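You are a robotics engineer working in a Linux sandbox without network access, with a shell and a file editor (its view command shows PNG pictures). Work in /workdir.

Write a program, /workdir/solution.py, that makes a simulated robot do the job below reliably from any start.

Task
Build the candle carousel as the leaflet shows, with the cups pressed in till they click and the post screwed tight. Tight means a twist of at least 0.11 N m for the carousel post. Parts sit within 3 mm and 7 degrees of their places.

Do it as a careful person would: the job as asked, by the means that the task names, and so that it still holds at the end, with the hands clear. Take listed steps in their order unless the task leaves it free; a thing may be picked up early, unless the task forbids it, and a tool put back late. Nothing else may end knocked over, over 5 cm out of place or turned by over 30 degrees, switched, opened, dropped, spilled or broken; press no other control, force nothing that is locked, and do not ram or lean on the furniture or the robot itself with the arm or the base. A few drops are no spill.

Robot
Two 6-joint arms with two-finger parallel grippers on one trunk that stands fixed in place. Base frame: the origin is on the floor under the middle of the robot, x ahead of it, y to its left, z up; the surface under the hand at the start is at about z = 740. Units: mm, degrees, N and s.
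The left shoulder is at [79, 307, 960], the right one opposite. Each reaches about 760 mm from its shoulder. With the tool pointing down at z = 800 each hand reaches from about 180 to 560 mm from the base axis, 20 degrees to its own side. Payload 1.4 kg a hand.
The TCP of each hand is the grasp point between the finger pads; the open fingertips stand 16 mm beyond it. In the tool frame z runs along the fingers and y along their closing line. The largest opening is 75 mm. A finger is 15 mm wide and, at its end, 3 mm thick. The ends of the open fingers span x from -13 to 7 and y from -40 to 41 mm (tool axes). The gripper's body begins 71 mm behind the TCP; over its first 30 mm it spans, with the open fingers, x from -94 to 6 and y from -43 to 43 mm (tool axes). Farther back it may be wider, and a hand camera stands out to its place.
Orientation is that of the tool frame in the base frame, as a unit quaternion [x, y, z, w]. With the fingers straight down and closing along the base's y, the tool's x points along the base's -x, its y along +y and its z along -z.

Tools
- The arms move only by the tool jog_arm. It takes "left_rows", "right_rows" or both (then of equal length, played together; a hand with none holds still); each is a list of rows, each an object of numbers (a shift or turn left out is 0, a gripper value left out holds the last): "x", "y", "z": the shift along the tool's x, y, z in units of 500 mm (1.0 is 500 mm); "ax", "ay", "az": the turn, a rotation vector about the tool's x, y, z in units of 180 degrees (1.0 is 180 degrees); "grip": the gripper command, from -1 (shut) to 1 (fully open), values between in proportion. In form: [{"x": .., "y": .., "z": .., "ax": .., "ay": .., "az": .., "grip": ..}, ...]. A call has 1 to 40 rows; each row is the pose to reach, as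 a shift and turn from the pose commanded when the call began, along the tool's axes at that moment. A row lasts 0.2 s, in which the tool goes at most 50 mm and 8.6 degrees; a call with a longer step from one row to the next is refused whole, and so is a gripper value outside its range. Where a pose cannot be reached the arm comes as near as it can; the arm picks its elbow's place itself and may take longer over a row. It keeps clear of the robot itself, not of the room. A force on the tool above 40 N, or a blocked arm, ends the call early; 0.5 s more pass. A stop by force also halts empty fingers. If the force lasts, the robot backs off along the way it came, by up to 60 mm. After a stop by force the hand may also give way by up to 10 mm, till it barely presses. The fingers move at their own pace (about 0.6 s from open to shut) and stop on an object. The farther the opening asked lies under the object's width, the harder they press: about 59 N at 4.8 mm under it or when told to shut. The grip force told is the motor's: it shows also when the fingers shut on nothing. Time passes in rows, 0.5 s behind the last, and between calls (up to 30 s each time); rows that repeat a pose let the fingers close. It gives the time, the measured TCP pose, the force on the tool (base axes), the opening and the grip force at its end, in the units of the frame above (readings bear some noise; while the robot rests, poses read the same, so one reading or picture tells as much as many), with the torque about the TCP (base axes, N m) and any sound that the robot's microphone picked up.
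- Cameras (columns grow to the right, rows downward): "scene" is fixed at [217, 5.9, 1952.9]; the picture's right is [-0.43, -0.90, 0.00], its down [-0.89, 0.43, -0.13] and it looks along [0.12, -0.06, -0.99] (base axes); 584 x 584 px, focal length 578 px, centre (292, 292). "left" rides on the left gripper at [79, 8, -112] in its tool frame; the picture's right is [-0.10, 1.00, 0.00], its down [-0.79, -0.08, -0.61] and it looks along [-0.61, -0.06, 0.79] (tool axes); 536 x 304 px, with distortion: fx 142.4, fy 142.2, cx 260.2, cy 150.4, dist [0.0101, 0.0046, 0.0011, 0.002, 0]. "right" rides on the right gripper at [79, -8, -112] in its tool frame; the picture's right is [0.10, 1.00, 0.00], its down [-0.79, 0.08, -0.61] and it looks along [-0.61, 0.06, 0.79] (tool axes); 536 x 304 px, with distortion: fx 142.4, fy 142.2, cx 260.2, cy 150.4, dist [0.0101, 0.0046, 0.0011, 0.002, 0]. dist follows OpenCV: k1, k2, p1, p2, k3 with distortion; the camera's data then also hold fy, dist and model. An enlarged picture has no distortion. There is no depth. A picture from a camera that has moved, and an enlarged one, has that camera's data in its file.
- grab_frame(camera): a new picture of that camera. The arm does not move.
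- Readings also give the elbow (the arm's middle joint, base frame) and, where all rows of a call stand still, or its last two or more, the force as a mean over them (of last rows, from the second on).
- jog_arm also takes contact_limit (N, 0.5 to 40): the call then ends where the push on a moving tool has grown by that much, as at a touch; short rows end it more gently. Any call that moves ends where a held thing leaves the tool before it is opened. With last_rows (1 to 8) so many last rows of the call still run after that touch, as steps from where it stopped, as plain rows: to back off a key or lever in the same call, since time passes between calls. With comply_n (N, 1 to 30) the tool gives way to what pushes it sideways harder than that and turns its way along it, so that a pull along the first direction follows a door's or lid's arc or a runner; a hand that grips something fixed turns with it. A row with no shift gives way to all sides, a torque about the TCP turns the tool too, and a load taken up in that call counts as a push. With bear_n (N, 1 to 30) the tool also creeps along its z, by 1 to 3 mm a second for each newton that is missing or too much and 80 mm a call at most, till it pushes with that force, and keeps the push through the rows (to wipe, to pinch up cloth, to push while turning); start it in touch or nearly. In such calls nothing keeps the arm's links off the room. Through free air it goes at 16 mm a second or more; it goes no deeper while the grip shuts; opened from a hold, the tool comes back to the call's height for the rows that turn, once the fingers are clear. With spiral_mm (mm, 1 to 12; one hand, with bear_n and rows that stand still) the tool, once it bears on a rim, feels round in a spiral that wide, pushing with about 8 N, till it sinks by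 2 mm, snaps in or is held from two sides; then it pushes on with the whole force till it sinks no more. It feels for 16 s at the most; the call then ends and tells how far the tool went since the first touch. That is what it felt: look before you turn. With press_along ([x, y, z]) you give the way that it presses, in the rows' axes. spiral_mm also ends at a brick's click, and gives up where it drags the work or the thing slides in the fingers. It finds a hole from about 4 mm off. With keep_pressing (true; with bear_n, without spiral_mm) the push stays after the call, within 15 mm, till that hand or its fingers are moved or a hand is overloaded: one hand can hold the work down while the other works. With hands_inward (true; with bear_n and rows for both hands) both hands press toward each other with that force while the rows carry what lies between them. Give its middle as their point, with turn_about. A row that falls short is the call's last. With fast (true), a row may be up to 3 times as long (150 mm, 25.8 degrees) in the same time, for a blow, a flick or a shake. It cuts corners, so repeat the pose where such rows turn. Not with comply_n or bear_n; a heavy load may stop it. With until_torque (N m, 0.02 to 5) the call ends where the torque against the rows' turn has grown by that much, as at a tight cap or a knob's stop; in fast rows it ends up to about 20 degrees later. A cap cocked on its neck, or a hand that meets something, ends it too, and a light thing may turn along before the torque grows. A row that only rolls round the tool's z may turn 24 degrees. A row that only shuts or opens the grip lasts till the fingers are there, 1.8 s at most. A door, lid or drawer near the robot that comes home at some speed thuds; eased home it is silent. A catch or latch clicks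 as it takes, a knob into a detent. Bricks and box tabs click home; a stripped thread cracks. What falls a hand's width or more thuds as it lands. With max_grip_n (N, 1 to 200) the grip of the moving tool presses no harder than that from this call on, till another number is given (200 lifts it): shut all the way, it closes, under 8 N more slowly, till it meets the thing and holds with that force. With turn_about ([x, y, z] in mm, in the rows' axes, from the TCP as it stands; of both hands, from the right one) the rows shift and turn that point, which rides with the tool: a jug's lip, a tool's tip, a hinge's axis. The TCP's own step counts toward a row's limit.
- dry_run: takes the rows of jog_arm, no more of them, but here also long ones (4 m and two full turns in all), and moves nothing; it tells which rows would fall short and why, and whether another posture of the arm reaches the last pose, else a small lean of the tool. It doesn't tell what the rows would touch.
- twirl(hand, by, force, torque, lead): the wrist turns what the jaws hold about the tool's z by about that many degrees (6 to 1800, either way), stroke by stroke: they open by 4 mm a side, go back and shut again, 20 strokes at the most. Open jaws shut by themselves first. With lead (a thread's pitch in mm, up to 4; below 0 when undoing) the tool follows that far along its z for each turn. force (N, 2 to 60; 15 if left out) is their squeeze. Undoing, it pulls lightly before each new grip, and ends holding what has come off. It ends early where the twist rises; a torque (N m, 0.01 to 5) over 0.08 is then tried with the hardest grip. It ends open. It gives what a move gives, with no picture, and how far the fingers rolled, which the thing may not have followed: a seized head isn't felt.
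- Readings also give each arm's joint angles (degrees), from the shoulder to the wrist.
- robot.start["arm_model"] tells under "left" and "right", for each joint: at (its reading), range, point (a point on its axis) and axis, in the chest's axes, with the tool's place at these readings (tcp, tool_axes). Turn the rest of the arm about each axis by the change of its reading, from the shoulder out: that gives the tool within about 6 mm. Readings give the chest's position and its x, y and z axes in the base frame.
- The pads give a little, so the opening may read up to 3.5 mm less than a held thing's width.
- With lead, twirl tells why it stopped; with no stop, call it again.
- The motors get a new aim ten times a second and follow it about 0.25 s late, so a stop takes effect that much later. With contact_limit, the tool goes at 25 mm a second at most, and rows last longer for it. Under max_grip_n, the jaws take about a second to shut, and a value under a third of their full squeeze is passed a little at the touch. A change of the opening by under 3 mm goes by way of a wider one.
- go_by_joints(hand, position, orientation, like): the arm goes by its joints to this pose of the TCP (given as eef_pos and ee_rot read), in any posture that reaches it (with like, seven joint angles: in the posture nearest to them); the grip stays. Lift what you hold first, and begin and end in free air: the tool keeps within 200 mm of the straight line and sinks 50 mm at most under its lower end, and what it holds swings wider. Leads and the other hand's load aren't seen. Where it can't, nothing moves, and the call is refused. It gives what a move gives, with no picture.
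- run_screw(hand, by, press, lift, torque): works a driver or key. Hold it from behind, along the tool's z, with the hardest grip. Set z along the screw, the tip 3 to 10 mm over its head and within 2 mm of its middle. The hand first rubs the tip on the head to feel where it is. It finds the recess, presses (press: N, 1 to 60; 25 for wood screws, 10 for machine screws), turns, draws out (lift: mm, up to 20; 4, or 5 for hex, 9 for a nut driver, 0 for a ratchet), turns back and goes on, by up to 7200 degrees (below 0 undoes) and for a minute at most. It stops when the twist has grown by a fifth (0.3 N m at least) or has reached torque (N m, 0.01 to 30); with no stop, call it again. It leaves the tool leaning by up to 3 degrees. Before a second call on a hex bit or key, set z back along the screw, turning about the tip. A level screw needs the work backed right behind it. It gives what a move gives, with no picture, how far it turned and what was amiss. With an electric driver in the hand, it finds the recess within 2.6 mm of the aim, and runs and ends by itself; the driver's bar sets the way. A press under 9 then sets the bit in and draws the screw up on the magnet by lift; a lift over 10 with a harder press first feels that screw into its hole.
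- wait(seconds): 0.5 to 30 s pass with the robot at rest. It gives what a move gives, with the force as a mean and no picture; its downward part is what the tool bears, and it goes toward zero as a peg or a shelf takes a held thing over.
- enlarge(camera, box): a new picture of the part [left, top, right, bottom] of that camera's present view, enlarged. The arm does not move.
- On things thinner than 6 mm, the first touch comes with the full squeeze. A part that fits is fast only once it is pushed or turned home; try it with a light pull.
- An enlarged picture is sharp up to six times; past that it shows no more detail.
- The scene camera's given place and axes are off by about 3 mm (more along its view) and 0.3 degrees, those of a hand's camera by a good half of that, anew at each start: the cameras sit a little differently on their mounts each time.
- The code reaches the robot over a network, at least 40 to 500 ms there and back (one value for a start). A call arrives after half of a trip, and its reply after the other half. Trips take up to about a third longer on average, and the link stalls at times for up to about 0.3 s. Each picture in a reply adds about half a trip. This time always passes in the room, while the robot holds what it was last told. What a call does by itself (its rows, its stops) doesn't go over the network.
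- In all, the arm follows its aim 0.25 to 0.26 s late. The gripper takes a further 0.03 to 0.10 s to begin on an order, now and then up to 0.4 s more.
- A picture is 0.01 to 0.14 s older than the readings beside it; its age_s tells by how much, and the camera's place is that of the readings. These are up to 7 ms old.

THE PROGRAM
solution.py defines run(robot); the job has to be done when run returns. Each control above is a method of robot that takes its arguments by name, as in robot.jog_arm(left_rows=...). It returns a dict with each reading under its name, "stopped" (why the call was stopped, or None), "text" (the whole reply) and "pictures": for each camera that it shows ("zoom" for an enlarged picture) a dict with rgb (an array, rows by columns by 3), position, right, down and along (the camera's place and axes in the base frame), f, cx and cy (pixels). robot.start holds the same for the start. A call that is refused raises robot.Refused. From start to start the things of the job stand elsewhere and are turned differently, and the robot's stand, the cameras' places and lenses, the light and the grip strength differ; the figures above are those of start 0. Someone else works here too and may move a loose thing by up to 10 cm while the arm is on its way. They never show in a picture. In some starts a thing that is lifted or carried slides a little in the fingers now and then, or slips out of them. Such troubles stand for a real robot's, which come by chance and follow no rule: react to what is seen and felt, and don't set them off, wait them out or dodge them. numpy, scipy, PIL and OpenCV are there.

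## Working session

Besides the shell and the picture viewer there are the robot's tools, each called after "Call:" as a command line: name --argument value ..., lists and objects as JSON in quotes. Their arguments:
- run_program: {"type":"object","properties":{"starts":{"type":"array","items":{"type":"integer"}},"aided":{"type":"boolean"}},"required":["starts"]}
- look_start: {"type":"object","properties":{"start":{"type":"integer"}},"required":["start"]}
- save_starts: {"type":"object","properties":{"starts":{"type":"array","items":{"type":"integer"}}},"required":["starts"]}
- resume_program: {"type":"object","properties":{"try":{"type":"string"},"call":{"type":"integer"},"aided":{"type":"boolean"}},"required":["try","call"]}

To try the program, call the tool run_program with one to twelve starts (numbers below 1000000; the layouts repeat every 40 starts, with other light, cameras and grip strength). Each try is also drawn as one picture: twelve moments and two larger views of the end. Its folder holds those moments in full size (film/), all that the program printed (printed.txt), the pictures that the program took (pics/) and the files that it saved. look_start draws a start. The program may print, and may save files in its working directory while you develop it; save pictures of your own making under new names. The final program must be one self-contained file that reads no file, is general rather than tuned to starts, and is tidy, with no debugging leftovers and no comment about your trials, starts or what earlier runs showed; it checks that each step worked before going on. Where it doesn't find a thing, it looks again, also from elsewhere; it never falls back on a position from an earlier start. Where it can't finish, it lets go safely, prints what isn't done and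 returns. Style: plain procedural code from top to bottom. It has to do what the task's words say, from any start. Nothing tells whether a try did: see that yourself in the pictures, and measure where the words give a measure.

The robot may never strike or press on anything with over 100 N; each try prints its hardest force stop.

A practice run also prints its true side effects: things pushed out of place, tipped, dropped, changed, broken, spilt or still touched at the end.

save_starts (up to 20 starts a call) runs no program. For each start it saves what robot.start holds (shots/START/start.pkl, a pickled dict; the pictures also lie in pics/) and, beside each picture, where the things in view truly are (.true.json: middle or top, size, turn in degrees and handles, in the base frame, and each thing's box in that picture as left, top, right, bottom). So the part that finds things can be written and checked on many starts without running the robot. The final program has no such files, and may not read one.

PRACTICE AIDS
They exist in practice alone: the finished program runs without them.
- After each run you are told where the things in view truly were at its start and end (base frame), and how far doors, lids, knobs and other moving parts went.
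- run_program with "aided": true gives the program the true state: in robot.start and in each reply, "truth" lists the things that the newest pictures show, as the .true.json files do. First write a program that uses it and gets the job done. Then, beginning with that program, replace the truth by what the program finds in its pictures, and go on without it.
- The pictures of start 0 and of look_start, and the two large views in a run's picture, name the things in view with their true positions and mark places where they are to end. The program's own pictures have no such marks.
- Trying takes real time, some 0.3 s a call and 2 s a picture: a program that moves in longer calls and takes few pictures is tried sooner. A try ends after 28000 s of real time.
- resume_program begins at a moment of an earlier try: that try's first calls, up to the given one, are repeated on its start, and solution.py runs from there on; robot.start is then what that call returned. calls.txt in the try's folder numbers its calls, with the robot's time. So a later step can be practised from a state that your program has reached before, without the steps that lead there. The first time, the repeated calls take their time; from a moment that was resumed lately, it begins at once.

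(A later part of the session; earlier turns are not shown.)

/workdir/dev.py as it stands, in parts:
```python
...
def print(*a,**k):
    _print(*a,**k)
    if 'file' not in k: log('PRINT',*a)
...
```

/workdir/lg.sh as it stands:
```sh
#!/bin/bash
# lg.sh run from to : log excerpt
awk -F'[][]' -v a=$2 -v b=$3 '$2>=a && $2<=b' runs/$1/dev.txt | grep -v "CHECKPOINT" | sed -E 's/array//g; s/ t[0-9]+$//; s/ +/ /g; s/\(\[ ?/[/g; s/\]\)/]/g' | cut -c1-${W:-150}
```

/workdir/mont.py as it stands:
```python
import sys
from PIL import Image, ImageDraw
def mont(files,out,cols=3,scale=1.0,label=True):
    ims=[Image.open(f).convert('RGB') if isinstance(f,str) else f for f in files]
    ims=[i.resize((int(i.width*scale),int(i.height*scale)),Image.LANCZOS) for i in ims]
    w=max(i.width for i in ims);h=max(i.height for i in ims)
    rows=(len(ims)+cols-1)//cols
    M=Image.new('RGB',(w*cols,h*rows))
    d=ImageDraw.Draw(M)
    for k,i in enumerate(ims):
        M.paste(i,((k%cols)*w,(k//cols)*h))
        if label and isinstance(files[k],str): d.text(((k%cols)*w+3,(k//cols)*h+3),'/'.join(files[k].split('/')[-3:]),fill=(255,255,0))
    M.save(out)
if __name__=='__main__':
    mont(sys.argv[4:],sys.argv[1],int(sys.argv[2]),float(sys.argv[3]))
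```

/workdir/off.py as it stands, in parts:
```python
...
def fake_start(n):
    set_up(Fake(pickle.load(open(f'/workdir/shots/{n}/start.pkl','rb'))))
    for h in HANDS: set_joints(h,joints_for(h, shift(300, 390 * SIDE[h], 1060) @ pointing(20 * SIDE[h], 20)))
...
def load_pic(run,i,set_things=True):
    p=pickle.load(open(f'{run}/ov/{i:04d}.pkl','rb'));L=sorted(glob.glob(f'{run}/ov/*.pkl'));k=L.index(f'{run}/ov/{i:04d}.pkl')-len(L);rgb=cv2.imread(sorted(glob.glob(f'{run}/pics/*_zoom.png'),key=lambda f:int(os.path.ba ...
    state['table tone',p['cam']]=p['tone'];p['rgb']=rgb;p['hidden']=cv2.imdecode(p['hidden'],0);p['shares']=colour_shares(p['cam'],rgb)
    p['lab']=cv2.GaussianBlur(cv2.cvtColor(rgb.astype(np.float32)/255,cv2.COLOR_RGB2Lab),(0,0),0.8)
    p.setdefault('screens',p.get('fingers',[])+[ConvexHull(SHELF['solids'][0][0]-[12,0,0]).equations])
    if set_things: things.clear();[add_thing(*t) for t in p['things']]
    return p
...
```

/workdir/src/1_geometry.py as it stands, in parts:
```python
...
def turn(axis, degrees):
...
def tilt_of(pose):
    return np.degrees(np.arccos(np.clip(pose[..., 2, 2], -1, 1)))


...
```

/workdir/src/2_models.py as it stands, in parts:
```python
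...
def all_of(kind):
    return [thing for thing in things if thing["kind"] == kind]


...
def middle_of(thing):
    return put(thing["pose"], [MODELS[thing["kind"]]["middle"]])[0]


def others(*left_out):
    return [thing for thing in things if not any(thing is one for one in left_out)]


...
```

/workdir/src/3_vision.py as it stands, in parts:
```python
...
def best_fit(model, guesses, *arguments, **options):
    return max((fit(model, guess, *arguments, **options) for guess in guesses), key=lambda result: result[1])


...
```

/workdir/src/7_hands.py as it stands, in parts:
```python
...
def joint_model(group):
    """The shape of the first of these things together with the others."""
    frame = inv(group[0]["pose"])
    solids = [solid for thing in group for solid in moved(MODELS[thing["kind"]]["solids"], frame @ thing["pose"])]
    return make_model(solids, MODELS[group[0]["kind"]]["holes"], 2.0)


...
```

View /workdir/v/a.png

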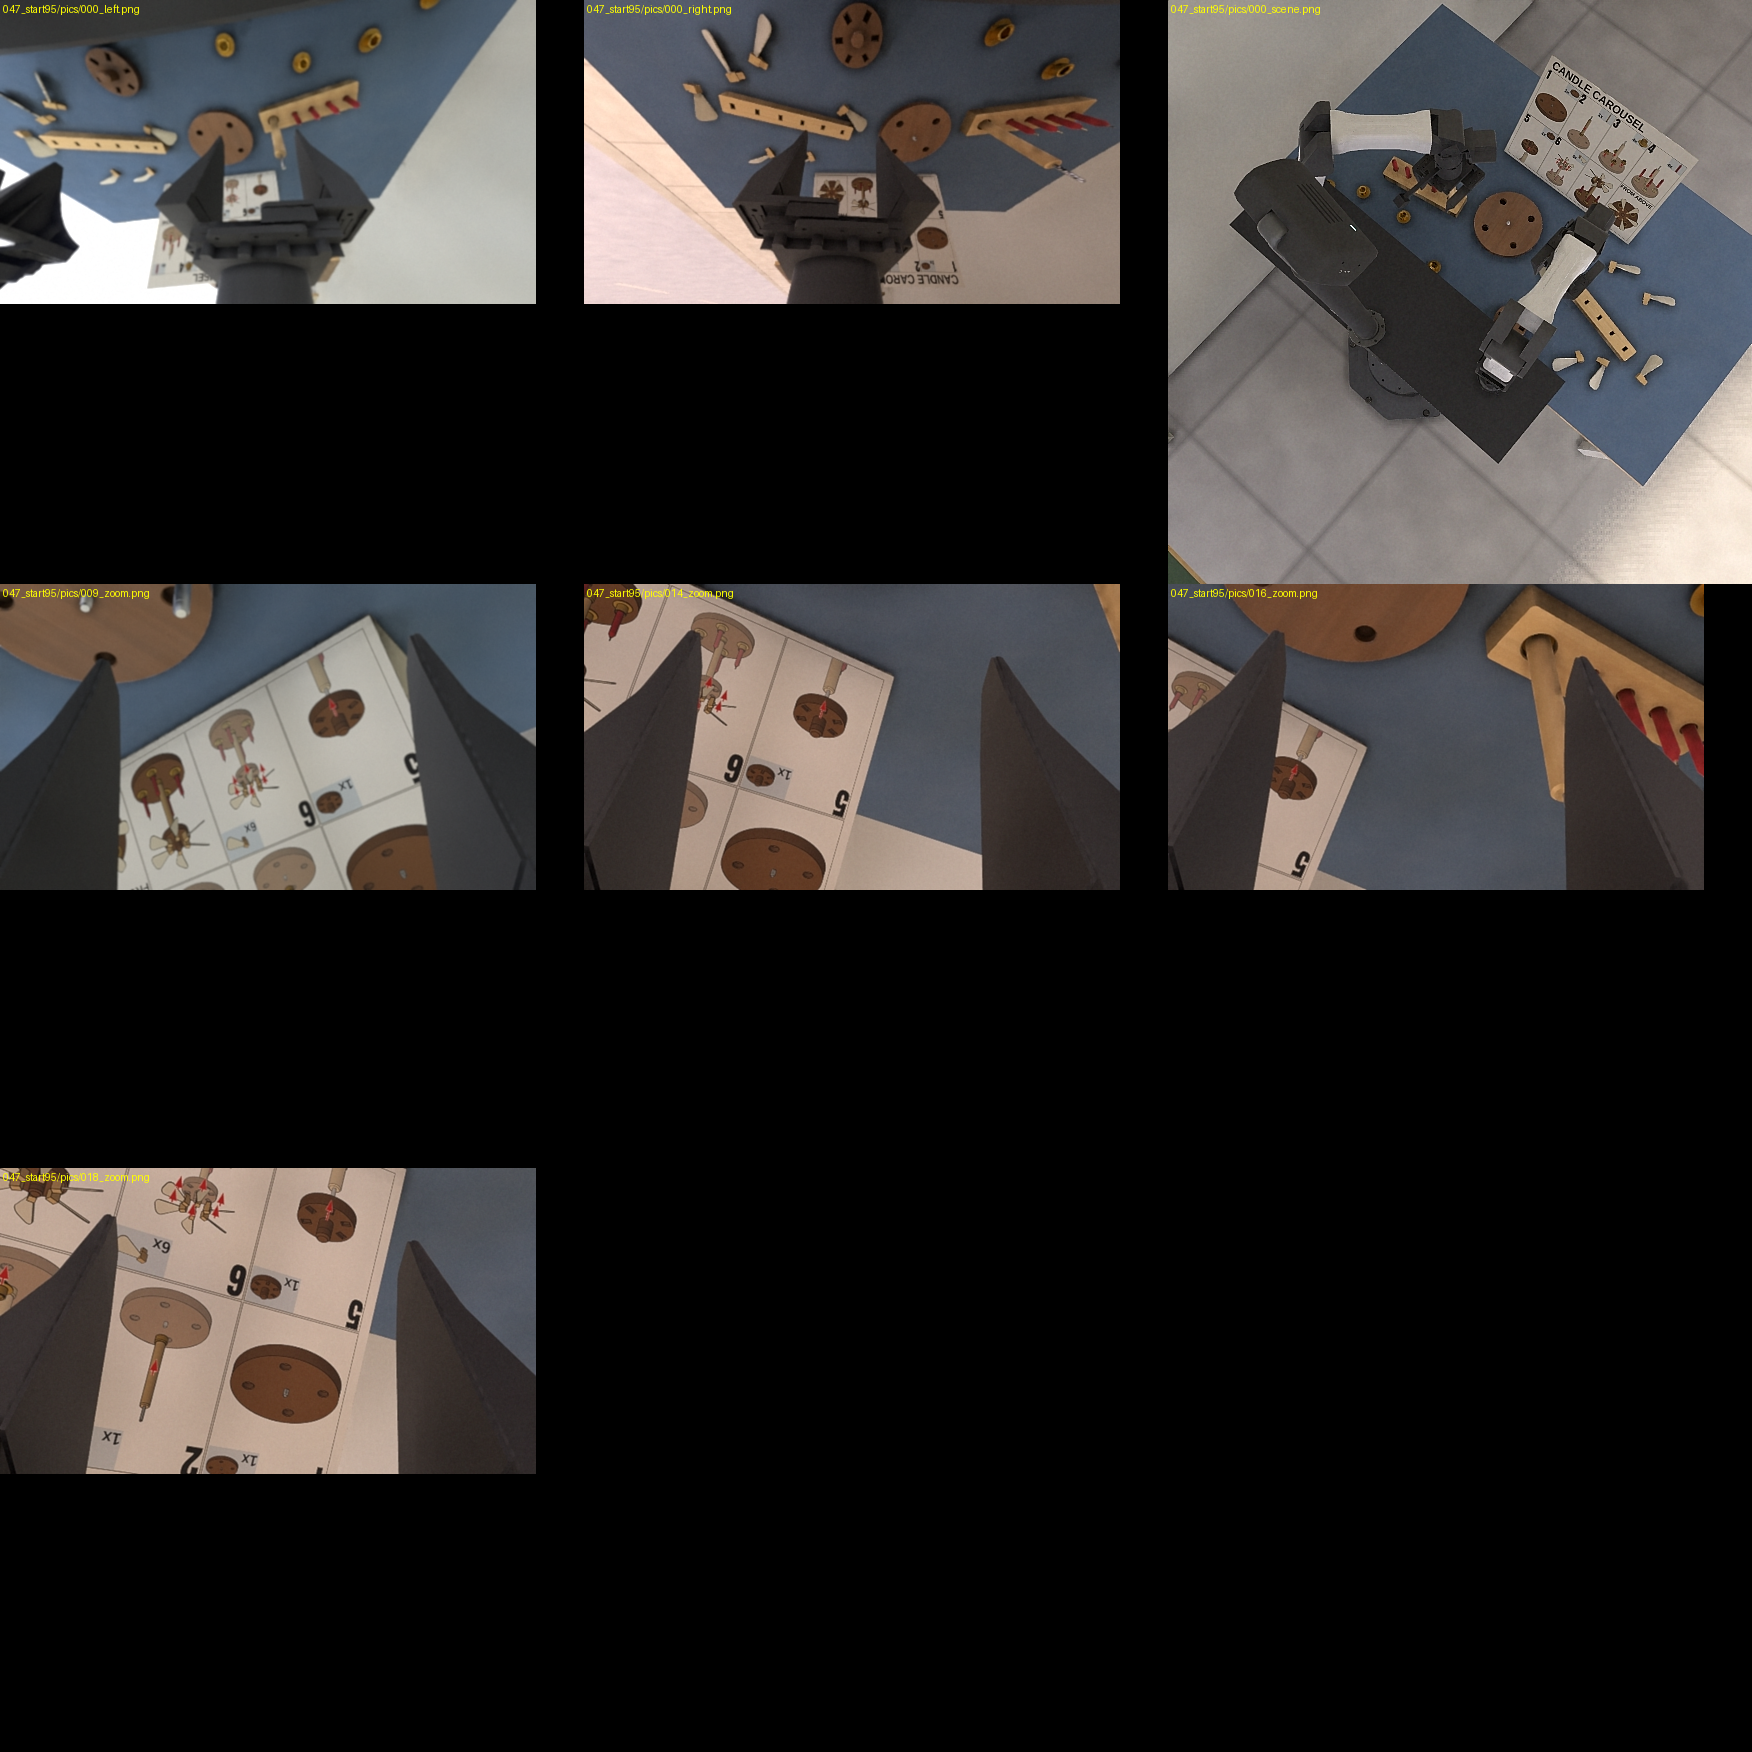

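```bash
cd /workdir && cat > /tmp/c1.py <<'EOF'
import cv2,numpy as np,glob,pickle,os
np.set_printoptions(precision=2,suppress=True,linewidth=170)
def tone(rgb):
    log=np.log(cv2.GaussianBlur(rgb.astype(np.float32),(0,0),0.8)+6)
    return np.dstack([log[...,0]-log[...,1],log[...,2]-log[...,1],log.mean(2)])
for f in ['000_right','014_zoom','016_zoom','018_zoom','000_left','009_zoom']:
    rgb=cv2.imread(f'runs/047_start95/pics/{f}.png')[...,::-1];t=tone(rgb);b=t[...,1]-t[...,0]
    print(f,np.percentile(b,[1,10,30,50,70,80,90,97,99.9]))
seen={};rows=[]
for d in sorted(glob.glob('runs/*_start*/pics'))+glob.glob('shots/*/pics'):
    s=int(d.split('start')[-1].split('/')[0]) if 'runs' in d else int(d.split('/')[1])
    for cam in('left','right','scene'):
        f=f'{d}/000_{cam}.png'
        if (s,cam) in seen or not os.path.exists(f): continue
        rgb=cv2.imread(f)[...,::-1];t=tone(rgb);b=t[...,1]-t[...,0];seen[s,cam]=f
        p=np.percentile(b,92);m=np.median(t[b>p-.1],0)
        rows.append((m[1]-m[0],s,cam,m,(b>.22).mean(),(b>p-.1).mean()))
rows.sort(key=lambda r:r[0])
print(len(rows))
for r in rows[:14]+rows[-8:]: print('%.2f'%r[0],*r[1:4],'%.2f %.2f'%r[4:])
print(np.percentile([r[0] for r in rows if r[2]!='scene'],[0,2,10,50,90,98,100]))
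pickle.dump(seen,open('/tmp/seen.pkl','wb'))
EOF
python /tmp/c1.py
```

```text
000_right [-0.97 -0.37 -0.21 -0.12  0.13  0.16  0.18  0.2   0.22]
014_zoom [-0.89 -0.27 -0.23 -0.19  0.1   0.13  0.14  0.15  0.17]
016_zoom [-1.16 -0.75 -0.22 -0.13  0.12  0.13  0.15  0.16  0.18]
018_zoom [-0.89 -0.48 -0.24 -0.22 -0.2  -0.13  0.11  0.14  0.16]
000_left [-0.63 -0.08 -0.03  0.    0.28  0.31  0.33  0.35  0.37]
009_zoom [-0.7  -0.51 -0.07 -0.05  0.04  0.28  0.32  0.33  0.36]
210
0.05 24 scene [-0.04  0.01  4.98] 0.06 0.73
0.15 63 scene [-0.04  0.11  4.3 ] 0.00 0.28
0.16 95 right [-0.05  0.11  4.32] 0.00 0.39
0.22 67 left [-0.1   0.12  4.33] 0.19 0.37
0.25 9 left [-0.12  0.12  4.3 ] 0.24 0.27
0.26 10 right [-0.14  0.12  4.37] 0.26 0.28
0.26 65 right [-0.13  0.13  4.4 ] 0.36 0.38
0.26 16 left [-0.13  0.13  4.42] 0.26 0.28
0.27 81 left [-0.13  0.14  4.4 ] 0.16 0.18
0.27 0 scene [-0.13  0.14  4.57] 0.34 0.35
0.28 16 scene [-0.12  0.16  4.5 ] 0.09 0.10
0.28 44 left [-0.14  0.14  4.57] 0.31 0.31
0.28 17 left [-0.14  0.14  4.52] 0.14 0.15
0.29 4 scene [-0.15  0.13  4.29] 0.19 0.19
0.45 0 left [-0.26  0.2   4.41] 0.24 0.21
0.46 1 left [-0.24  0.22  4.54] 0.20 0.18
0.47 17 right [-0.25  0.21  4.23] 0.35 0.32
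0.49 85 right [-0.26  0.23  4.31] 0.21 0.17
0.51 69 scene [-0.27  0.24  4.41] 0.24 0.20
0.52 27 left [-0.28  0.24  4.29] 0.38 0.22
0.61 60 scene [-0.31  0.3   4.62] 0.64 0.36
0.69 27 right [-0.38  0.31  4.3 ] 0.91 0.27
[0.16 0.26 0.3  0.36 0.42 0.47 0.69]
```

Call:
save_starts --starts '[1000,1001,1002,1003,1004,1005,1006,1007,1008,1009,1010,1011,1012,1013,1014,1015,1016,1017,1018,1019]'

```text
shots/1000: start.pkl, pics/000_scene.true.json, pics/000_right.true.json, pics/000_left.true.json
shots/1001: start.pkl, pics/000_scene.true.json, pics/000_right.true.json, pics/000_left.true.json
shots/1002: start.pkl, pics/000_scene.true.json, pics/000_right.true.json, pics/000_left.true.json
shots/1003: start.pkl, pics/000_scene.true.json, pics/000_right.true.json, pics/000_left.true.json
shots/1004: start.pkl, pics/000_scene.true.json, pics/000_right.true.json, pics/000_left.true.json
shots/1005: start.pkl, pics/000_scene.true.json, pics/000_right.true.json, pics/000_left.true.json
shots/1006: start.pkl, pics/000_scene.true.json, pics/000_right.true.json, pics/000_left.true.json
shots/1007: start.pkl, pics/000_scene.true.json, pics/000_right.true.json, pics/000_left.true.json
shots/1008: start.pkl, pics/000_scene.true.json, pics/000_right.true.json, pics/000_left.true.json
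shots/1009: start.pkl, pics/000_scene.true.json, pics/000_right.true.json, pics/000_left.true.json
shots/1010: start.pkl, pics/000_scene.true.json, pics/000_right.true.json, pics/000_left.true.json
shots/1011: start.pkl, pics/000_scene.true.json, pics/000_right.true.json, pics/000_left.true.json
shots/1012: start.pkl, pics/000_scene.true.json, pics/000_right.true.json, pics/000_left.true.json
shots/1013: start.pkl, pics/000_scene.true.json, pics/000_right.true.json, pics/000_left.true.json
shots/1014: start.pkl, pics/000_scene.true.json, pics/000_right.true.json, pics/000_left.true.json
shots/1015: start.pkl, pics/000_scene.true.json, pics/000_right.true.json, pics/000_left.true.json
shots/1016: start.pkl, pics/000_scene.true.json, pics/000_right.true.json, pics/000_left.true.json
shots/1017: start.pkl, pics/000_scene.true.json, pics/000_right.true.json, pics/000_left.true.json
shots/1018: start.pkl, pics/000_scene.true.json, pics/000_right.true.json, pics/000_left.true.json
shots/1019: start.pkl, pics/000_scene.true.json, pics/000_right.true.json, pics/000_left.true.json
```

```bash
cd /workdir; cat > /tmp/c2.py <<'EOF'
import numpy as np,glob,pickle
np.set_printoptions(precision=2,suppress=True,linewidth=170)
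for r in ['047_start90','047_start98','045_start67','045_start65','046_start85','042_start27','046_start81']:
    T={}
    for f in sorted(glob.glob(f'runs/{r}/ov/*.pkl')):
        p=pickle.load(open(f,'rb'));T.setdefault(p['cam'],[]).append(p['tone'])
    for c,t in T.items():
        t=np.array(t);print(r,c,len(t),'b',np.percentile(t[:,1]-t[:,0],[0,5,50,95,100]),'light',np.percentile(t[:,2],[0,5,50,95,100]))
EOF
python /tmp/c2.py
```

```text
047_start90 left 157 b [0.34 0.37 0.41 0.46 0.48] light [4.2  4.3  4.54 4.67 4.72]
047_start90 right 226 b [0.35 0.37 0.39 0.44 0.48] light [4.23 4.34 4.56 4.71 4.79]
047_start98 left 172 b [0.35 0.38 0.43 0.48 0.48] light [4.2  4.27 4.46 4.65 4.76]
047_start98 right 290 b [0.33 0.38 0.41 0.45 0.51] light [4.11 4.32 4.56 4.71 4.79]
047_start98 scene 8 b [0.37 0.37 0.4  0.41 0.41] light [4.55 4.56 4.63 4.77 4.81]
045_start67 left 133 b [0.23 0.23 0.24 0.26 0.28] light [4.13 4.21 4.48 4.62 4.66]
045_start67 right 193 b [0.3  0.31 0.33 0.38 0.42] light [3.9  4.31 4.53 4.73 4.81]
045_start65 left 150 b [0.27 0.3  0.34 0.4  0.4 ] light [4.05 4.13 4.35 4.49 4.53]
045_start65 right 191 b [0.24 0.24 0.27 0.31 0.32] light [4.25 4.31 4.53 4.73 4.81]
046_start85 left 145 b [0.33 0.35 0.4  0.46 0.47] light [4.08 4.21 4.44 4.57 4.6 ]
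046_start85 right 195 b [0.45 0.46 0.48 0.53 0.56] light [4.17 4.27 4.45 4.58 4.7 ]
042_start27 left 176 b [0.27 0.47 0.51 0.54 0.57] light [4.06 4.21 4.4  4.55 4.73]
042_start27 right 195 b [0.32 0.58 0.66 0.71 0.76] light [4.26 4.35 4.52 4.74 4.86]
046_start81 left 177 b [0.23 0.24 0.27 0.31 0.33] light [3.94 4.25 4.44 4.56 4.69]
046_start81 right 232 b [0.32 0.34 0.36 0.4  0.45] light [4.16 4.28 4.43 4.58 4.63]
```

Call:
save_starts --starts '[1040,1041,1042,1043,1044,1045,1046,1047,1048,1049,1050,1051,1052,1053,1054,1055,1056,1057,1058,1059]'

```text
shots/1040: start.pkl, pics/000_scene.true.json, pics/000_right.true.json, pics/000_left.true.json
shots/1041: start.pkl, pics/000_scene.true.json, pics/000_right.true.json, pics/000_left.true.json
shots/1042: start.pkl, pics/000_scene.true.json, pics/000_right.true.json, pics/000_left.true.json
shots/1043: start.pkl, pics/000_scene.true.json, pics/000_right.true.json, pics/000_left.true.json
shots/1044: start.pkl, pics/000_scene.true.json, pics/000_right.true.json, pics/000_left.true.json
shots/1045: start.pkl, pics/000_scene.true.json, pics/000_right.true.json, pics/000_left.true.json
shots/1046: start.pkl, pics/000_scene.true.json, pics/000_right.true.json, pics/000_left.true.json
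shots/1047: start.pkl, pics/000_scene.true.json, pics/000_right.true.json, pics/000_left.true.json
shots/1048: start.pkl, pics/000_scene.true.json, pics/000_right.true.json, pics/000_left.true.json
shots/1049: start.pkl, pics/000_scene.true.json, pics/000_right.true.json, pics/000_left.true.json
shots/1050: start.pkl, pics/000_scene.true.json, pics/000_right.true.json, pics/000_left.true.json
shots/1051: start.pkl, pics/000_scene.true.json, pics/000_right.true.json, pics/000_left.true.json
shots/1052: start.pkl, pics/000_scene.true.json, pics/000_right.true.json, pics/000_left.true.json
shots/1053: start.pkl, pics/000_scene.true.json, pics/000_right.true.json, pics/000_left.true.json
shots/1054: start.pkl, pics/000_scene.true.json, pics/000_right.true.json, pics/000_left.true.json
shots/1055: start.pkl, pics/000_scene.true.json, pics/000_right.true.json, pics/000_left.true.json
shots/1056: start.pkl, pics/000_scene.true.json, pics/000_right.true.json, pics/000_left.true.json
shots/1057: start.pkl, pics/000_scene.true.json, pics/000_right.true.json, pics/000_left.true.json
shots/1058: start.pkl, pics/000_scene.true.json, pics/000_right.true.json, pics/000_left.true.json
shots/1059: start.pkl, pics/000_scene.true.json, pics/000_right.true.json, pics/000_left.true.json
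```

Call:
save_starts --starts '[1020,1021,1022,1023,1024,1025,1026,1027,1028,1029,1060,1061,1062,1063,1064,1065,1066,1067,1068,1069]'

```text
shots/1020: start.pkl, pics/000_scene.true.json, pics/000_right.true.json, pics/000_left.true.json
shots/1021: start.pkl, pics/000_scene.true.json, pics/000_right.true.json, pics/000_left.true.json
shots/1022: start.pkl, pics/000_scene.true.json, pics/000_right.true.json, pics/000_left.true.json
shots/1023: start.pkl, pics/000_scene.true.json, pics/000_right.true.json, pics/000_left.true.json
shots/1024: start.pkl, pics/000_scene.true.json, pics/000_right.true.json, pics/000_left.true.json
shots/1025: start.pkl, pics/000_scene.true.json, pics/000_right.true.json, pics/000_left.true.json
shots/1026: start.pkl, pics/000_scene.true.json, pics/000_right.true.json, pics/000_left.true.json
shots/1027: start.pkl, pics/000_scene.true.json, pics/000_right.true.json, pics/000_left.true.json
shots/1028: start.pkl, pics/000_scene.true.json, pics/000_right.true.json, pics/000_left.true.json
shots/1029: start.pkl, pics/000_scene.true.json, pics/000_right.true.json, pics/000_left.true.json
shots/1060: start.pkl, pics/000_scene.true.json, pics/000_right.true.json, pics/000_left.true.json
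shots/1061: start.pkl, pics/000_scene.true.json, pics/000_right.true.json, pics/000_left.true.json
shots/1062: start.pkl, pics/000_scene.true.json, pics/000_right.true.json, pics/000_left.true.json
shots/1063: start.pkl, pics/000_scene.true.json, pics/000_right.true.json, pics/000_left.true.json
shots/1064: start.pkl, pics/000_scene.true.json, pics/000_right.true.json, pics/000_left.true.json
shots/1065: start.pkl, pics/000_scene.true.json, pics/000_right.true.json, pics/000_left.true.json
shots/1066: start.pkl, pics/000_scene.true.json, pics/000_right.true.json, pics/000_left.true.json
shots/1067: start.pkl, pics/000_scene.true.json, pics/000_right.true.json, pics/000_left.true.json
shots/1068: start.pkl, pics/000_scene.true.json, pics/000_right.true.json, pics/000_left.true.json
shots/1069: start.pkl, pics/000_scene.true.json, pics/000_right.true.json, pics/000_left.true.json
```

Call:
save_starts --starts '[1080,1081,1082,1083,1084,1085,1086,1087,1088,1089,1090,1091,1092,1093,1094,1095,1096,1097,1098,1099]'

```text
shots/1080: start.pkl, pics/000_scene.true.json, pics/000_right.true.json, pics/000_left.true.json
shots/1081: start.pkl, pics/000_scene.true.json, pics/000_right.true.json, pics/000_left.true.json
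shots/1082: start.pkl, pics/000_scene.true.json, pics/000_right.true.json, pics/000_left.true.json
shots/1083: start.pkl, pics/000_scene.true.json, pics/000_right.true.json, pics/000_left.true.json
shots/1084: start.pkl, pics/000_scene.true.json, pics/000_right.true.json, pics/000_left.true.json
shots/1085: start.pkl, pics/000_scene.true.json, pics/000_right.true.json, pics/000_left.true.json
shots/1086: start.pkl, pics/000_scene.true.json, pics/000_right.true.json, pics/000_left.true.json
shots/1087: start.pkl, pics/000_scene.true.json, pics/000_right.true.json, pics/000_left.true.json
shots/1088: start.pkl, pics/000_scene.true.json, pics/000_right.true.json, pics/000_left.true.json
shots/1089: start.pkl, pics/000_scene.true.json, pics/000_right.true.json, pics/000_left.true.json
shots/1090: start.pkl, pics/000_scene.true.json, pics/000_right.true.json, pics/000_left.true.json
shots/1091: start.pkl, pics/000_scene.true.json, pics/000_right.true.json, pics/000_left.true.json
shots/1092: start.pkl, pics/000_scene.true.json, pics/000_right.true.json, pics/000_left.true.json
shots/1093: start.pkl, pics/000_scene.true.json, pics/000_right.true.json, pics/000_left.true.json
shots/1094: start.pkl, pics/000_scene.true.json, pics/000_right.true.json, pics/000_left.true.json
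shots/1095: start.pkl, pics/000_scene.true.json, pics/000_right.true.json, pics/000_left.true.json
shots/1096: start.pkl, pics/000_scene.true.json, pics/000_right.true.json, pics/000_left.true.json
shots/1097: start.pkl, pics/000_scene.true.json, pics/000_right.true.json, pics/000_left.true.json
shots/1098: start.pkl, pics/000_scene.true.json, pics/000_right.true.json, pics/000_left.true.json
shots/1099: start.pkl, pics/000_scene.true.json, pics/000_right.true.json, pics/000_left.true.json
```

Call:
save_starts --starts '[1100,1101,1102,1103,1104,1105,1106,1107,1108,1109,1120,1121,1122,1123,1124,1125,1126,1127,1128,1129]'

```text
shots/1100: start.pkl, pics/000_scene.true.json, pics/000_right.true.json, pics/000_left.true.json
shots/1101: start.pkl, pics/000_scene.true.json, pics/000_right.true.json, pics/000_left.true.json
shots/1102: start.pkl, pics/000_scene.true.json, pics/000_right.true.json, pics/000_left.true.json
shots/1103: start.pkl, pics/000_scene.true.json, pics/000_right.true.json, pics/000_left.true.json
shots/1104: start.pkl, pics/000_scene.true.json, pics/000_right.true.json, pics/000_left.true.json
shots/1105: start.pkl, pics/000_scene.true.json, pics/000_right.true.json, pics/000_left.true.json
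shots/1106: start.pkl, pics/000_scene.true.json, pics/000_right.true.json, pics/000_left.true.json
shots/1107: start.pkl, pics/000_scene.true.json, pics/000_right.true.json, pics/000_left.true.json
shots/1108: start.pkl, pics/000_scene.true.json, pics/000_right.true.json, pics/000_left.true.json
shots/1109: start.pkl, pics/000_scene.true.json, pics/000_right.true.json, pics/000_left.true.json
shots/1120: start.pkl, pics/000_scene.true.json, pics/000_right.true.json, pics/000_left.true.json
shots/1121: start.pkl, pics/000_scene.true.json, pics/000_right.true.json, pics/000_left.true.json
shots/1122: start.pkl, pics/000_scene.true.json, pics/000_right.true.json, pics/000_left.true.json
shots/1123: start.pkl, pics/000_scene.true.json, pics/000_right.true.json, pics/000_left.true.json
shots/1124: start.pkl, pics/000_scene.true.json, pics/000_right.true.json, pics/000_left.true.json
shots/1125: start.pkl, pics/000_scene.true.json, pics/000_right.true.json, pics/000_left.true.json
shots/1126: start.pkl, pics/000_scene.true.json, pics/000_right.true.json, pics/000_left.true.json
shots/1127: start.pkl, pics/000_scene.true.json, pics/000_right.true.json, pics/000_left.true.json
shots/1128: start.pkl, pics/000_scene.true.json, pics/000_right.true.json, pics/000_left.true.json
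shots/1129: start.pkl, pics/000_scene.true.json, pics/000_right.true.json, pics/000_left.true.json
```

```bash
cd /workdir; W=190 ./lg.sh 047_start91 547 680 | grep -v TEXT | head -70
```

```text
[547] see candle q 0.96 at [256.7 8.4 770.1] [150.3 -0.1 0.5] d [ 0.2 1. -0.6] rot 0.4
[547] sits candle q 0.96 [-0.55 0.82 -0.65] tilt 0.4
[547] TROUBLE forced pop of 0 with candle True right tilt 20
[548] route 120 4
[551] see cup q 0.78 at [374.5 41.6 767.5] [45.1 -0.1 0.1] d [-2.3 2.5 -1.3] rot 0.2
[555] see cup q 0.78 at [374.2 41.4 766.8] [45. -0. 0.1] d [-0.3 -0.2 -0.7] rot 0.1
[565] TROUBLE pulled 6 unclicked 1 33.479100390792496
[568] TROUBLE let go, unclicked 1
[571] see cup q 0.52 at [371.1 40.2 767.3] [44.9 0. 0. ] d [-3.1 -1.1 0.6] rot 0.1
[574] see cup q 0.84 at [370.8 40.9 772.8] [45.1 -0. 0.1] d [-0.3 0.7 5.4] rot 0.1
[580] pressed again 0 right unclicked 1
[586] see cup q 0.56 at [330.9 -38.4 771.3] [-149.9 0. 0. ] d [ 4.5 -3.3 -1.5] rot 0.2
[589] see cup q 0.63 at [331.9 -39. 769.4] [-149.8 -0. -0. ] d [ 1. -0.7 -1.9] rot 0.1
[593] pressed again 3 right unclicked 1
[598] route 150 6
[600] see cup q 0.81 at [258.4 5.8 769.9] [-44.6 0. -0.1] d [2.5 0.5 0.5] rot 0.1
[603] see cup q 0.82 at [259.8 6.4 769.5] [-44.3 0.1 -0.1] d [ 1.4 0.7 -0.4] rot 0.2
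[608] pressed again 2 left unclicked 1
[613] route 120 5
[615] see cup q 0.71 at [302.2 82.7 768.2] [-105.4 0.1 -0.1] d [-2. 0.3 -1.3] rot 0.2
[618] see cup q 0.75 at [303.4 82.2 767.9] [-105.4 0.1 -0.1] d [ 1.2 -0.6 -0.2] rot 0.1
[624] pressed again 1 right unclicked 1
[630] see cup q 0.71 at [303.3 83.1 768.4] [-105.4 0.1 -0.1] d [-0.1 0.9 0.4] rot 0.1
[634] see cup q 0.75 at [304.8 81.7 768.3] [-105.3 0.1 -0.1] d [ 1.5 -1.4 -0.1] rot 0.1
[639] pressed again 1 right unclicked 1
[643] route 150 4
[645] see cup q 0.44 at [382. 34.7 768.7] [45. 0. 0.] d [ 1.2 -2.7 0.4] rot 0.1
[646] see cup q 0.43 at [381.8 34.6 768.6] [45. 0. 0.] d [ 1. -2.8 0.3] rot 0.1
[646] TROUBLE the cup is not where it was seen 
[652] see cup q 0.53 at [381.8 36. 768.6] [45. -0. 0.] d [ 1. -1.4 0.3] rot 0.1
[656] see cup q 0.70 at [331.6 -38.3 767.1] [-149.6 -0.1 -0.1] d [-5.9 1.7 -1.5] rot 0.2
[659] see cup q 0.76 at [331.7 -38.1 766.5] [-149.6 -0.1 -0.1] d [ 0.1 0.3 -0.6] rot 0.0
[663] pressed again 3 right unclicked 1
[668] route 120 5
[670] see cup q 0.74 at [259.8 6.9 769. ] [-44.6 0. -0.1] d [4.2 0.6 2.5] rot 0.2
[673] see cup q 0.86 at [259.4 6.7 769.4] [-44.7 0.1 -0.1] d [-0.5 -0.2 0.4] rot 0.1
[677] pressed again 2 left unclicked 1
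```

```bash
cd /workdir && cat > /tmp/c3.py <<'EOF'
import cv2,numpy as np,glob,pickle,os
np.set_printoptions(precision=2,suppress=True,linewidth=170)
def tone(rgb):
    log=np.log(cv2.GaussianBlur(rgb.astype(np.float32),(0,0),0.8)+6)
    return np.dstack([log[...,0]-log[...,1],log[...,2]-log[...,1],log.mean(2)])
seen=pickle.load(open('/tmp/seen.pkl','rb'))
for d in glob.glob('shots/1???/pics'):
    for cam in('left','right','scene'): seen[int(d.split('/')[1]),cam]=f'{d}/000_{cam}.png'
rows=[]
for (s,cam),f in seen.items():
    rgb=cv2.imread(f)[...,::-1];t=tone(rgb);b=t[...,1]-t[...,0]
    p=np.percentile(b,97);sel=b>p-.12;m=np.median(t[sel],0);ref=m[1]-m[0];tab=b>ref-.15
    g=cv2.cvtColor(np.ascontiguousarray(rgb),cv2.COLOR_RGB2GRAY).astype(np.float32);inner=cv2.erode(tab.astype(np.uint8),np.ones((9,9)))>0
    noise=1.48*np.median(abs(g-cv2.GaussianBlur(g,(0,0),1.5))[inner]) if inner.any() else -1
    gs=cv2.GaussianBlur(g,(0,0),2);sharp=np.percentile(np.hypot(*np.gradient(g)),99.5)/np.percentile(np.hypot(*np.gradient(gs)),99.5)
    rows.append(dict(s=s,cam=cam,ref=ref,p=p,green=m[0]+m[1],light=m[2],frac=tab.mean(),noise=noise,sharp=sharp,white=(rgb.max(2)>=254).mean()))
pickle.dump(rows,open('/tmp/rows.pkl','wb'))
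for key in('ref','green','light','frac','noise','sharp','white'):
    for grp in('hand','scene'):
        R=sorted([r for r in rows if (r['cam']=='scene')==(grp=='scene')],key=lambda r:r[key])
        if grp=='scene' and key not in('ref','frac'): continue
        print(key,grp,' '.join(f"{r['s']}{r['cam'][0]}:{r[key]:.2f}" for r in R[:7]),'|med %.2f|'%R[len(R)//2][key],' '.join(f"{r['s']}{r['cam'][0]}:{r[key]:.2f}" for r in R[-7:]))
EOF
python /tmp/c3.py
```

```text
ref hand 95r:0.16 1109r:0.16 1093l:0.17 1041l:0.20 1026r:0.21 67l:0.22 1089r:0.24 |med 0.36| 1068l:0.47 1051l:0.48 85r:0.49 1043r:0.49 1049r:0.51 27l:0.52 27r:0.69
ref scene 63s:0.15 1101s:0.23 1092s:0.24 1055s:0.24 1044s:0.27 0s:0.27 16s:0.28 |med 0.37| 1003s:0.45 1090s:0.45 1010s:0.45 1108s:0.46 1059s:0.47 69s:0.51 60s:0.61
green hand 1012r:-0.09 1120l:-0.08 27r:-0.08 0l:-0.06 1055l:-0.06 1045r:-0.06 61l:-0.05 |med -0.00| 14l:0.04 1041l:0.04 1092l:0.04 1069r:0.04 1109r:0.04 1093l:0.06 95r:0.06
light hand 25l:4.09 1104r:4.10 1066l:4.13 1048r:4.13 15r:4.13 1099r:4.14 1101l:4.14 |med 4.37| 1042l:4.59 1063l:4.61 1085l:4.62 5l:4.63 29l:4.65 1091l:4.68 1080l:4.70
frac hand 14l:0.15 50l:0.15 94l:0.15 90l:0.15 1050l:0.15 1010l:0.15 1057l:0.15 |med 0.32| 49r:0.46 1048r:0.46 88r:0.47 46r:0.47 1088r:0.47 67r:0.47 1008r:0.48
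frac scene 1024s:0.05 24s:0.05 1055s:0.06 1104s:0.08 1023s:0.09 84s:0.09 1064s:0.09 |med 0.29| 1108s:0.40 1121s:0.40 1095s:0.41 15s:0.41 3s:0.41 1056s:0.42 55s:0.43
noise hand 62r:0.61 1091r:0.61 65l:0.62 1016r:0.62 97r:0.63 1001r:0.63 9r:0.64 |med 1.13| 3r:2.11 1124l:2.11 3l:2.12 1020l:2.12 1096r:2.14 68r:2.14 26l:2.16
sharp hand 1054r:1.60 94r:1.60 1026l:1.63 45r:1.64 62r:1.65 69r:1.66 63r:1.67 |med 2.25| 1107l:3.09 1066l:3.10 1023l:3.10 0l:3.13 13l:3.13 88l:3.20 1084l:3.32
white hand 4r:0.00 9l:0.00 9r:0.00 14l:0.00 14r:0.00 15r:0.00 17r:0.00 |med 0.00| 55r:0.14 1026r:0.15 1066r:0.15 1109r:0.16 26r:0.16 1054r:0.17 1067r:0.18
```

```bash
cd /workdir && grep "heard" runs/047_start98/dev.txt | cut -c1-80; W=170 ./lg.sh 047_start98 526 800 | grep -v "TEXT\|recognise\|doubt" | cut -c1-150 | head -90
```

```text
[279] TEXT jog_arm heard: snap
[327] TEXT jog_arm heard: snap
[361] TEXT jog_arm heard: snap
[414] TEXT jog_arm heard: snap
[537] TEXT jog_arm heard: pop
[538] TEXT jog_arm heard: snap
[552] TEXT jog_arm heard: pop
[672] TEXT jog_arm heard: pop
[673] TEXT jog_arm heard: snap
[831] TEXT jog_arm heard: snap
[526] see candle q 0.98 at [430. -25.7 769.1] [82.5 1.1 0.4] d [-0.5 -0.4 -0.1] rot 1.1
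[526] sits candle q 0.98 [-0.17 -0.63 -0.06] tilt 1.1
[526] TROUBLE forced pop of 0 with candle True left tilt 20
[527] route 120 4
[529] see cup q 0.76 at [342.3 -13.7 767. ] [ 7.2 0.1 -0.1] d [-1. 0.1 -0.3] rot 0.0
[533] see cup q 0.90 at [343.4 -12.5 766.6] [ 7.3 0. -0.1] d [ 1.1 1.1 -0.4] rot 0.1
[551] TROUBLE pulled 14 unclicked 0 27.70208455621048
[554] TROUBLE let go, unclicked 1
[557] see cup q 0.14 at [343.8 -13.6 766.6] [ 7.3 -0. -0. ] d [ 0.4 -1.1 0. ] rot 0.1
[558] see cup q 0.22 at [354.4 -28.8 766.5] [7.3 0. 0. ] d [ 11. -16.2 -0.1] rot 0.1
[558] TROUBLE the cup is not where it was seen 
[564] see cup q 0.18 at [345.5 -9.3 766.6] [ 7.3 -0. -0. ] d [ 2.1 3.2 -0. ] rot 0.1
[566] riders base q 0.71 turn 1
[569] see cup q 0.13 at [348.7 -10.5 766.9] [ 7.6 -0. -0. ] d [ 1.7 -1.1 0. ] rot 0.3
[569] route 150 4
[571] see cup q 0.30 at [349.2 -7.5 767.1] [ 7.6 -0. 0. ] d [2.2 2. 0.3] rot 0.3
[667] see cup q 0.72 at [ 425. -104.6 765.7] [-112.3 0.1 0. ] d [ 1.8 3.1 -1.2] rot 0.1
[670] see cup q 0.71 at [ 425.2 -104.8 765.6] [-112.4 0.1 0. ] d [ 0.2 -0.2 -0.1] rot 0.1
[674] pressed again 2 right unclicked 1
[678] route 120 3
[680] see cup q 0.95 at [340.7 -94.8 765.5] [23.1 -0. 0. ] d [ 2.7 -1. -0. ] rot 0.4
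[683] see cup q 0.87 at [340.7 -94.6 765.1] [23. 0. 0.] d [ 0.1 0.2 -0.5] rot 0.1
[688] pressed again 1 right unclicked 1
[692] route 120 4
[694] see cup q 0.80 at [436.9 -17.4 767.2] [-37.4 0. 0.1] d [-2.1 1. 2.1] rot 0.4
[698] see cup q 0.83 at [437.5 -19. 766.8] [-37.5 0. 0. ] d [ 0.6 -1.6 -0.4] rot 0.1
[702] pressed again 3 right unclicked 1
[708] see cup q 0.81 at [436. -18. 767.5] [-37.5 0. 0. ] d [-1.5 1. 0.7] rot 0.0
[711] see cup q 0.83 at [436.6 -17.2 766.9] [-37.5 0. 0. ] d [ 0.5 0.7 -0.7] rot 0.0
[715] pressed again 3 right unclicked 1
[721] see cup q 0.69 at [ 425.1 -104.7 765.7] [-112.5 0.1 0. ] d [-0.5 -0.2 -1.2] rot 0.1
[724] see cup q 0.70 at [ 425.8 -106. 765.5] [-112.5 0.1 -0. ] d [ 0.8 -1.2 -0.2] rot 0.0
[728] pressed again 2 right unclicked 1
[732] route 120 3
[734] see cup q 0.90 at [340.7 -94.6 765.3] [22.9 0. 0. ] d [ 2.1 0.4 -0.1] rot 0.1
[737] see cup q 0.83 at [340.5 -93.8 764.7] [23. 0. 0.] d [-0.2 0.8 -0.7] rot 0.0
[743] pressed again 1 right unclicked 1
[748] route 150 6
[750] see cup q 0.17 at [350.6 -9.5 764.7] [ 7.6 -0. 0. ] d [-0.9 -3. -0. ] rot 0.3
[751] see cup q 0.31 at [354.3 -29.3 764.5] [ 7.6 -0. -0. ] d [ 2.9 -22.7 -0.1] rot 0.3
[751] TROUBLE the cup is not where it was seen 
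[754] route 150 3
[756] see cup q 0.12 at [353.3 -9.5 764.5] [ 7.6 -0. 0. ] d [ 1.8 -3. -0.2] rot 0.3
[759] riders base q 0.70 turn 2
[761] see cup q 0.27 at [345.1 -15.3 767.3] [ 8. -0. -0.] d [ 0.4 -5.2 0.3] rot 0.3
[763] see cup q 0.13 at [346.9 -5.6 767.1] [8. 0. 0.] d [2.2 4.5 0.1] rot 0.3
[768] see base q 0.95 at [388.8 -54.3 760.4] [127.9 -0.3 0.1] d [ 5.6 4.7 -0.6] rot 0.5
[769] see candle q 0.17 at [353.1 -22.5 769.1] [83. 0.1 0.1] d [ 8.4 -12.4 0.1] rot 0.2
[775] see base q 0.81 at [384.1 -59.3 760.2] [127.8 -0.1 0.2] d [-4.6 -5. -0.1] rot 0.3
[776] see cup q 0.93 at [358. -34.6 775.1] [178.7 -0. 0. ] d [-3.4 -3.3 0.5] rot 0.6
[776] plan candle right 4 pick 14 onward 4 finish 4 best pick 9 best finish 1 turn 0.0 tilts 9 10
[778] route 120 4
[780] see candle q 0.82 at [357.5 -35.3 769.8] [132.6 -3.5 2.5] d [-1.3 0.4 0.8] rot 4.6
[783] see candle q 0.85 at [357.5 -35.7 770.5] [132.7 -3.2 1.7] d [ 0. -0.4 0.7] rot 0.8
[789] load candle q 0.94 first 0.85 change [-5. 0.3 -2.8 0.3 1.1 -0.1] w 11.2
[789] seat costs [2.]
[791] load candle q 0.94 first 0.94 change [ 0.8 -0.2 -1.1 -0.1 -0.3 0.1] w 11.2
[792] see cup q 0.84 at [ 424.3 -107.1 766.5] [-112.5 0. -0. ] d [2. 1.3 0.3] rot 0.2
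[794] see cup q 0.81 at [ 424.5 -106.7 766.4] [-112.3 0. -0. ] d [ 0.2 0.4 -0.1] rot 0.1
[796] load candle q 0.95 first 0.95 change [ 0.7 -0.1 -0.9 -0.1 -0.3 0. ] w 11.2
[797] see cup q 0.74 at [ 425. -106.4 766.3] [-112.2 0. 0. ] d [ 0.5 0.3 -0.1] rot 0.2
[799] see cup q 0.75 at [ 424.9 -106.5 766.5] [-112.1 0. -0. ] d [-0.1 -0.1 0.2] rot 0.1
```

```bash
cd /workdir && O=runs/047_start91/ov; python mont.py v/a.png 3 1 $O/0571_*.png $O/0574_*.png $O/0586_*.png $O/0645_*.png $O/0646_*.png $O/0652_*.png
```

```text
(no output)
```

View /workdir/v/a.png

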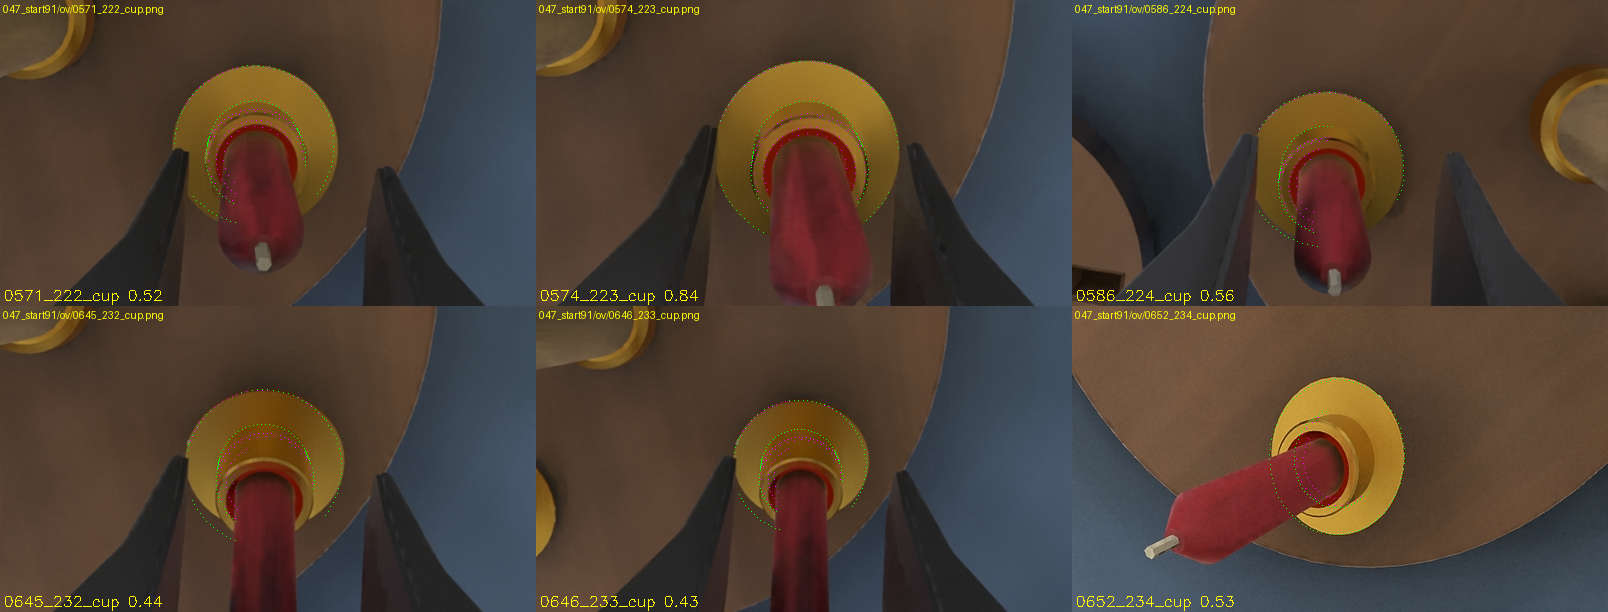

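```bash
cd /workdir && cat > /tmp/c4.py <<'EOF'
exec(open('/workdir/off.py').read())
fake_start(9)
for i in (551,555,571,574,645,646,652):
    p=load_pic('runs/047_start91',i);cup=min(all_of('cup'),key=lambda c:norm(middle_of(c)[:2]-[378,40]));cand=min(all_of('candle'),key=lambda c:norm(middle_of(c)[:2]-[378,40]))
    m=joint_model([cup,cand]);G=[cup['pose']@turn(X,a)@turn(Y,b) for a in(-12,-6,0,6,12) for b in(-12,-6,0,6,12)]
    pose,q=best_fit(m,G,p,(4,4,2,6,6,2),5,others(cup,cand));print(i,'q %.2f'%q,pose[:3,3],'tilt %.1f'%tilt_of(pose),pose[:2,2])
L=sorted(glob.glob('runs/047_start91/ov/*.pkl'))
EOF
python /tmp/c4.py; grep "see candle\|sits" runs/047_start91/dev.txt | tail -8; python -c "
import pickle,numpy as np
np.set_printoptions(precision=2,suppress=True,linewidth=170)
for r in pickle.load(open('/workdir/runs/047_start91/moves.pkl','rb')):
    if 572<=r[6]<=583: print(r[6],r[0],'want',r[2]-r[1],'miss',r[5]-r[2])
"
```

```text
551 q 0.84 [374.51  41.61 767.25] tilt 0.8 [ 0.   -0.01]
555 q 0.78 [374.22  41.39 766.53] tilt 0.8 [ 0.   -0.01]
571 q 0.84 [370.88  40.53 774.05] tilt 0.7 [ 0.   -0.01]
574 q 0.87 [370.64  40.97 773.96] tilt 0.8 [ 0.   -0.01]
645 q 0.85 [381.2   35.71 770.35] tilt 19.4 [ 0.23 -0.24]
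646 q 0.85 [381.08  35.71 770.36] tilt 19.5 [ 0.24 -0.23]
652 q 0.82 [382.    35.66 772.41] tilt 19.0 [ 0.25 -0.21]
[1141] see candle q 1.00 at [261.4   7.5 771.2] [149.5  -0.    0. ] d [-0.2  0.1 -0. ] rot 0.1
[1141] sits candle q 1.00 [-0.17 -0.1  -0.  ] tilt 0.1
[1143] see candle q 0.25 at [340.9 -36.1 771.2] [-135.4   -0.7   -1.1] d [4.1 0.3 0. ] rot 1.3
[1143] sits candle q 0.25 [-3.71  1.8   0.02] tilt 1.3
[1147] see candle q 0.95 at [331.9 -40.  768.7] [-135.8   -0.1   -0.5] d [ 0.5 -0.6 -0.7] rot 0.6
[1147] sits candle q 0.95 [-0.14  0.8  -0.69] tilt 0.5
[1149] see candle q 0.99 at [375.   35.6 769.2] [-135.6    0.1   -0.9] d [-0.1 -0.5 -0.6] rot 0.9
[1149] sits candle q 0.99 [-0.36 -0.29 -0.59] tilt 0.9
572 right want [ 0.2  -0.17  2.01 -1.67 -0.16  0.16] miss [-0.    0.17  0.29 -0.03 -0.24 -0.06]
573 right want [ 0.    1.37  0.88 -2.69  0.24  0.06] miss [-0.    0.13 -0.68  0.89  0.16  0.04]
575 right want [ 0.07  0.81  1.01 -2.13 -0.23 -0.11] miss [ 0.03  0.19 -0.21 -0.47 -0.07 -0.09]
576 right want [-0.03 -0.19  0.21  0.47  0.07  0.09] miss [-0.07 -0.21  0.69 -0.47 -0.07  0.31]
577 right want [ 0.07  0.21 -0.69  0.47  0.07 -0.31] miss [ 0.13 -0.11 -0.41  0.33  0.23 -0.09]
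579 right want [0. 0. 0. 0. 0. 0.] miss [ 0.   0.4 -0.1  0.1  0.7  0.2]
580 right want [0. 0. 0. 0. 0. 0.] miss [ 0.2  0.2 -0.1  0.1  0.1  0. ]
581 right want [0. 0. 0. 0. 0. 0.] miss [-0.2 -0.4 -0.2  0.1 -0.6  0.1]
583 right want [ 0.01 -2.96 -2.49  5.44 -0.    0.01] miss [ 0.09  0.06  0.89 -0.84  0.6   0.19]
```

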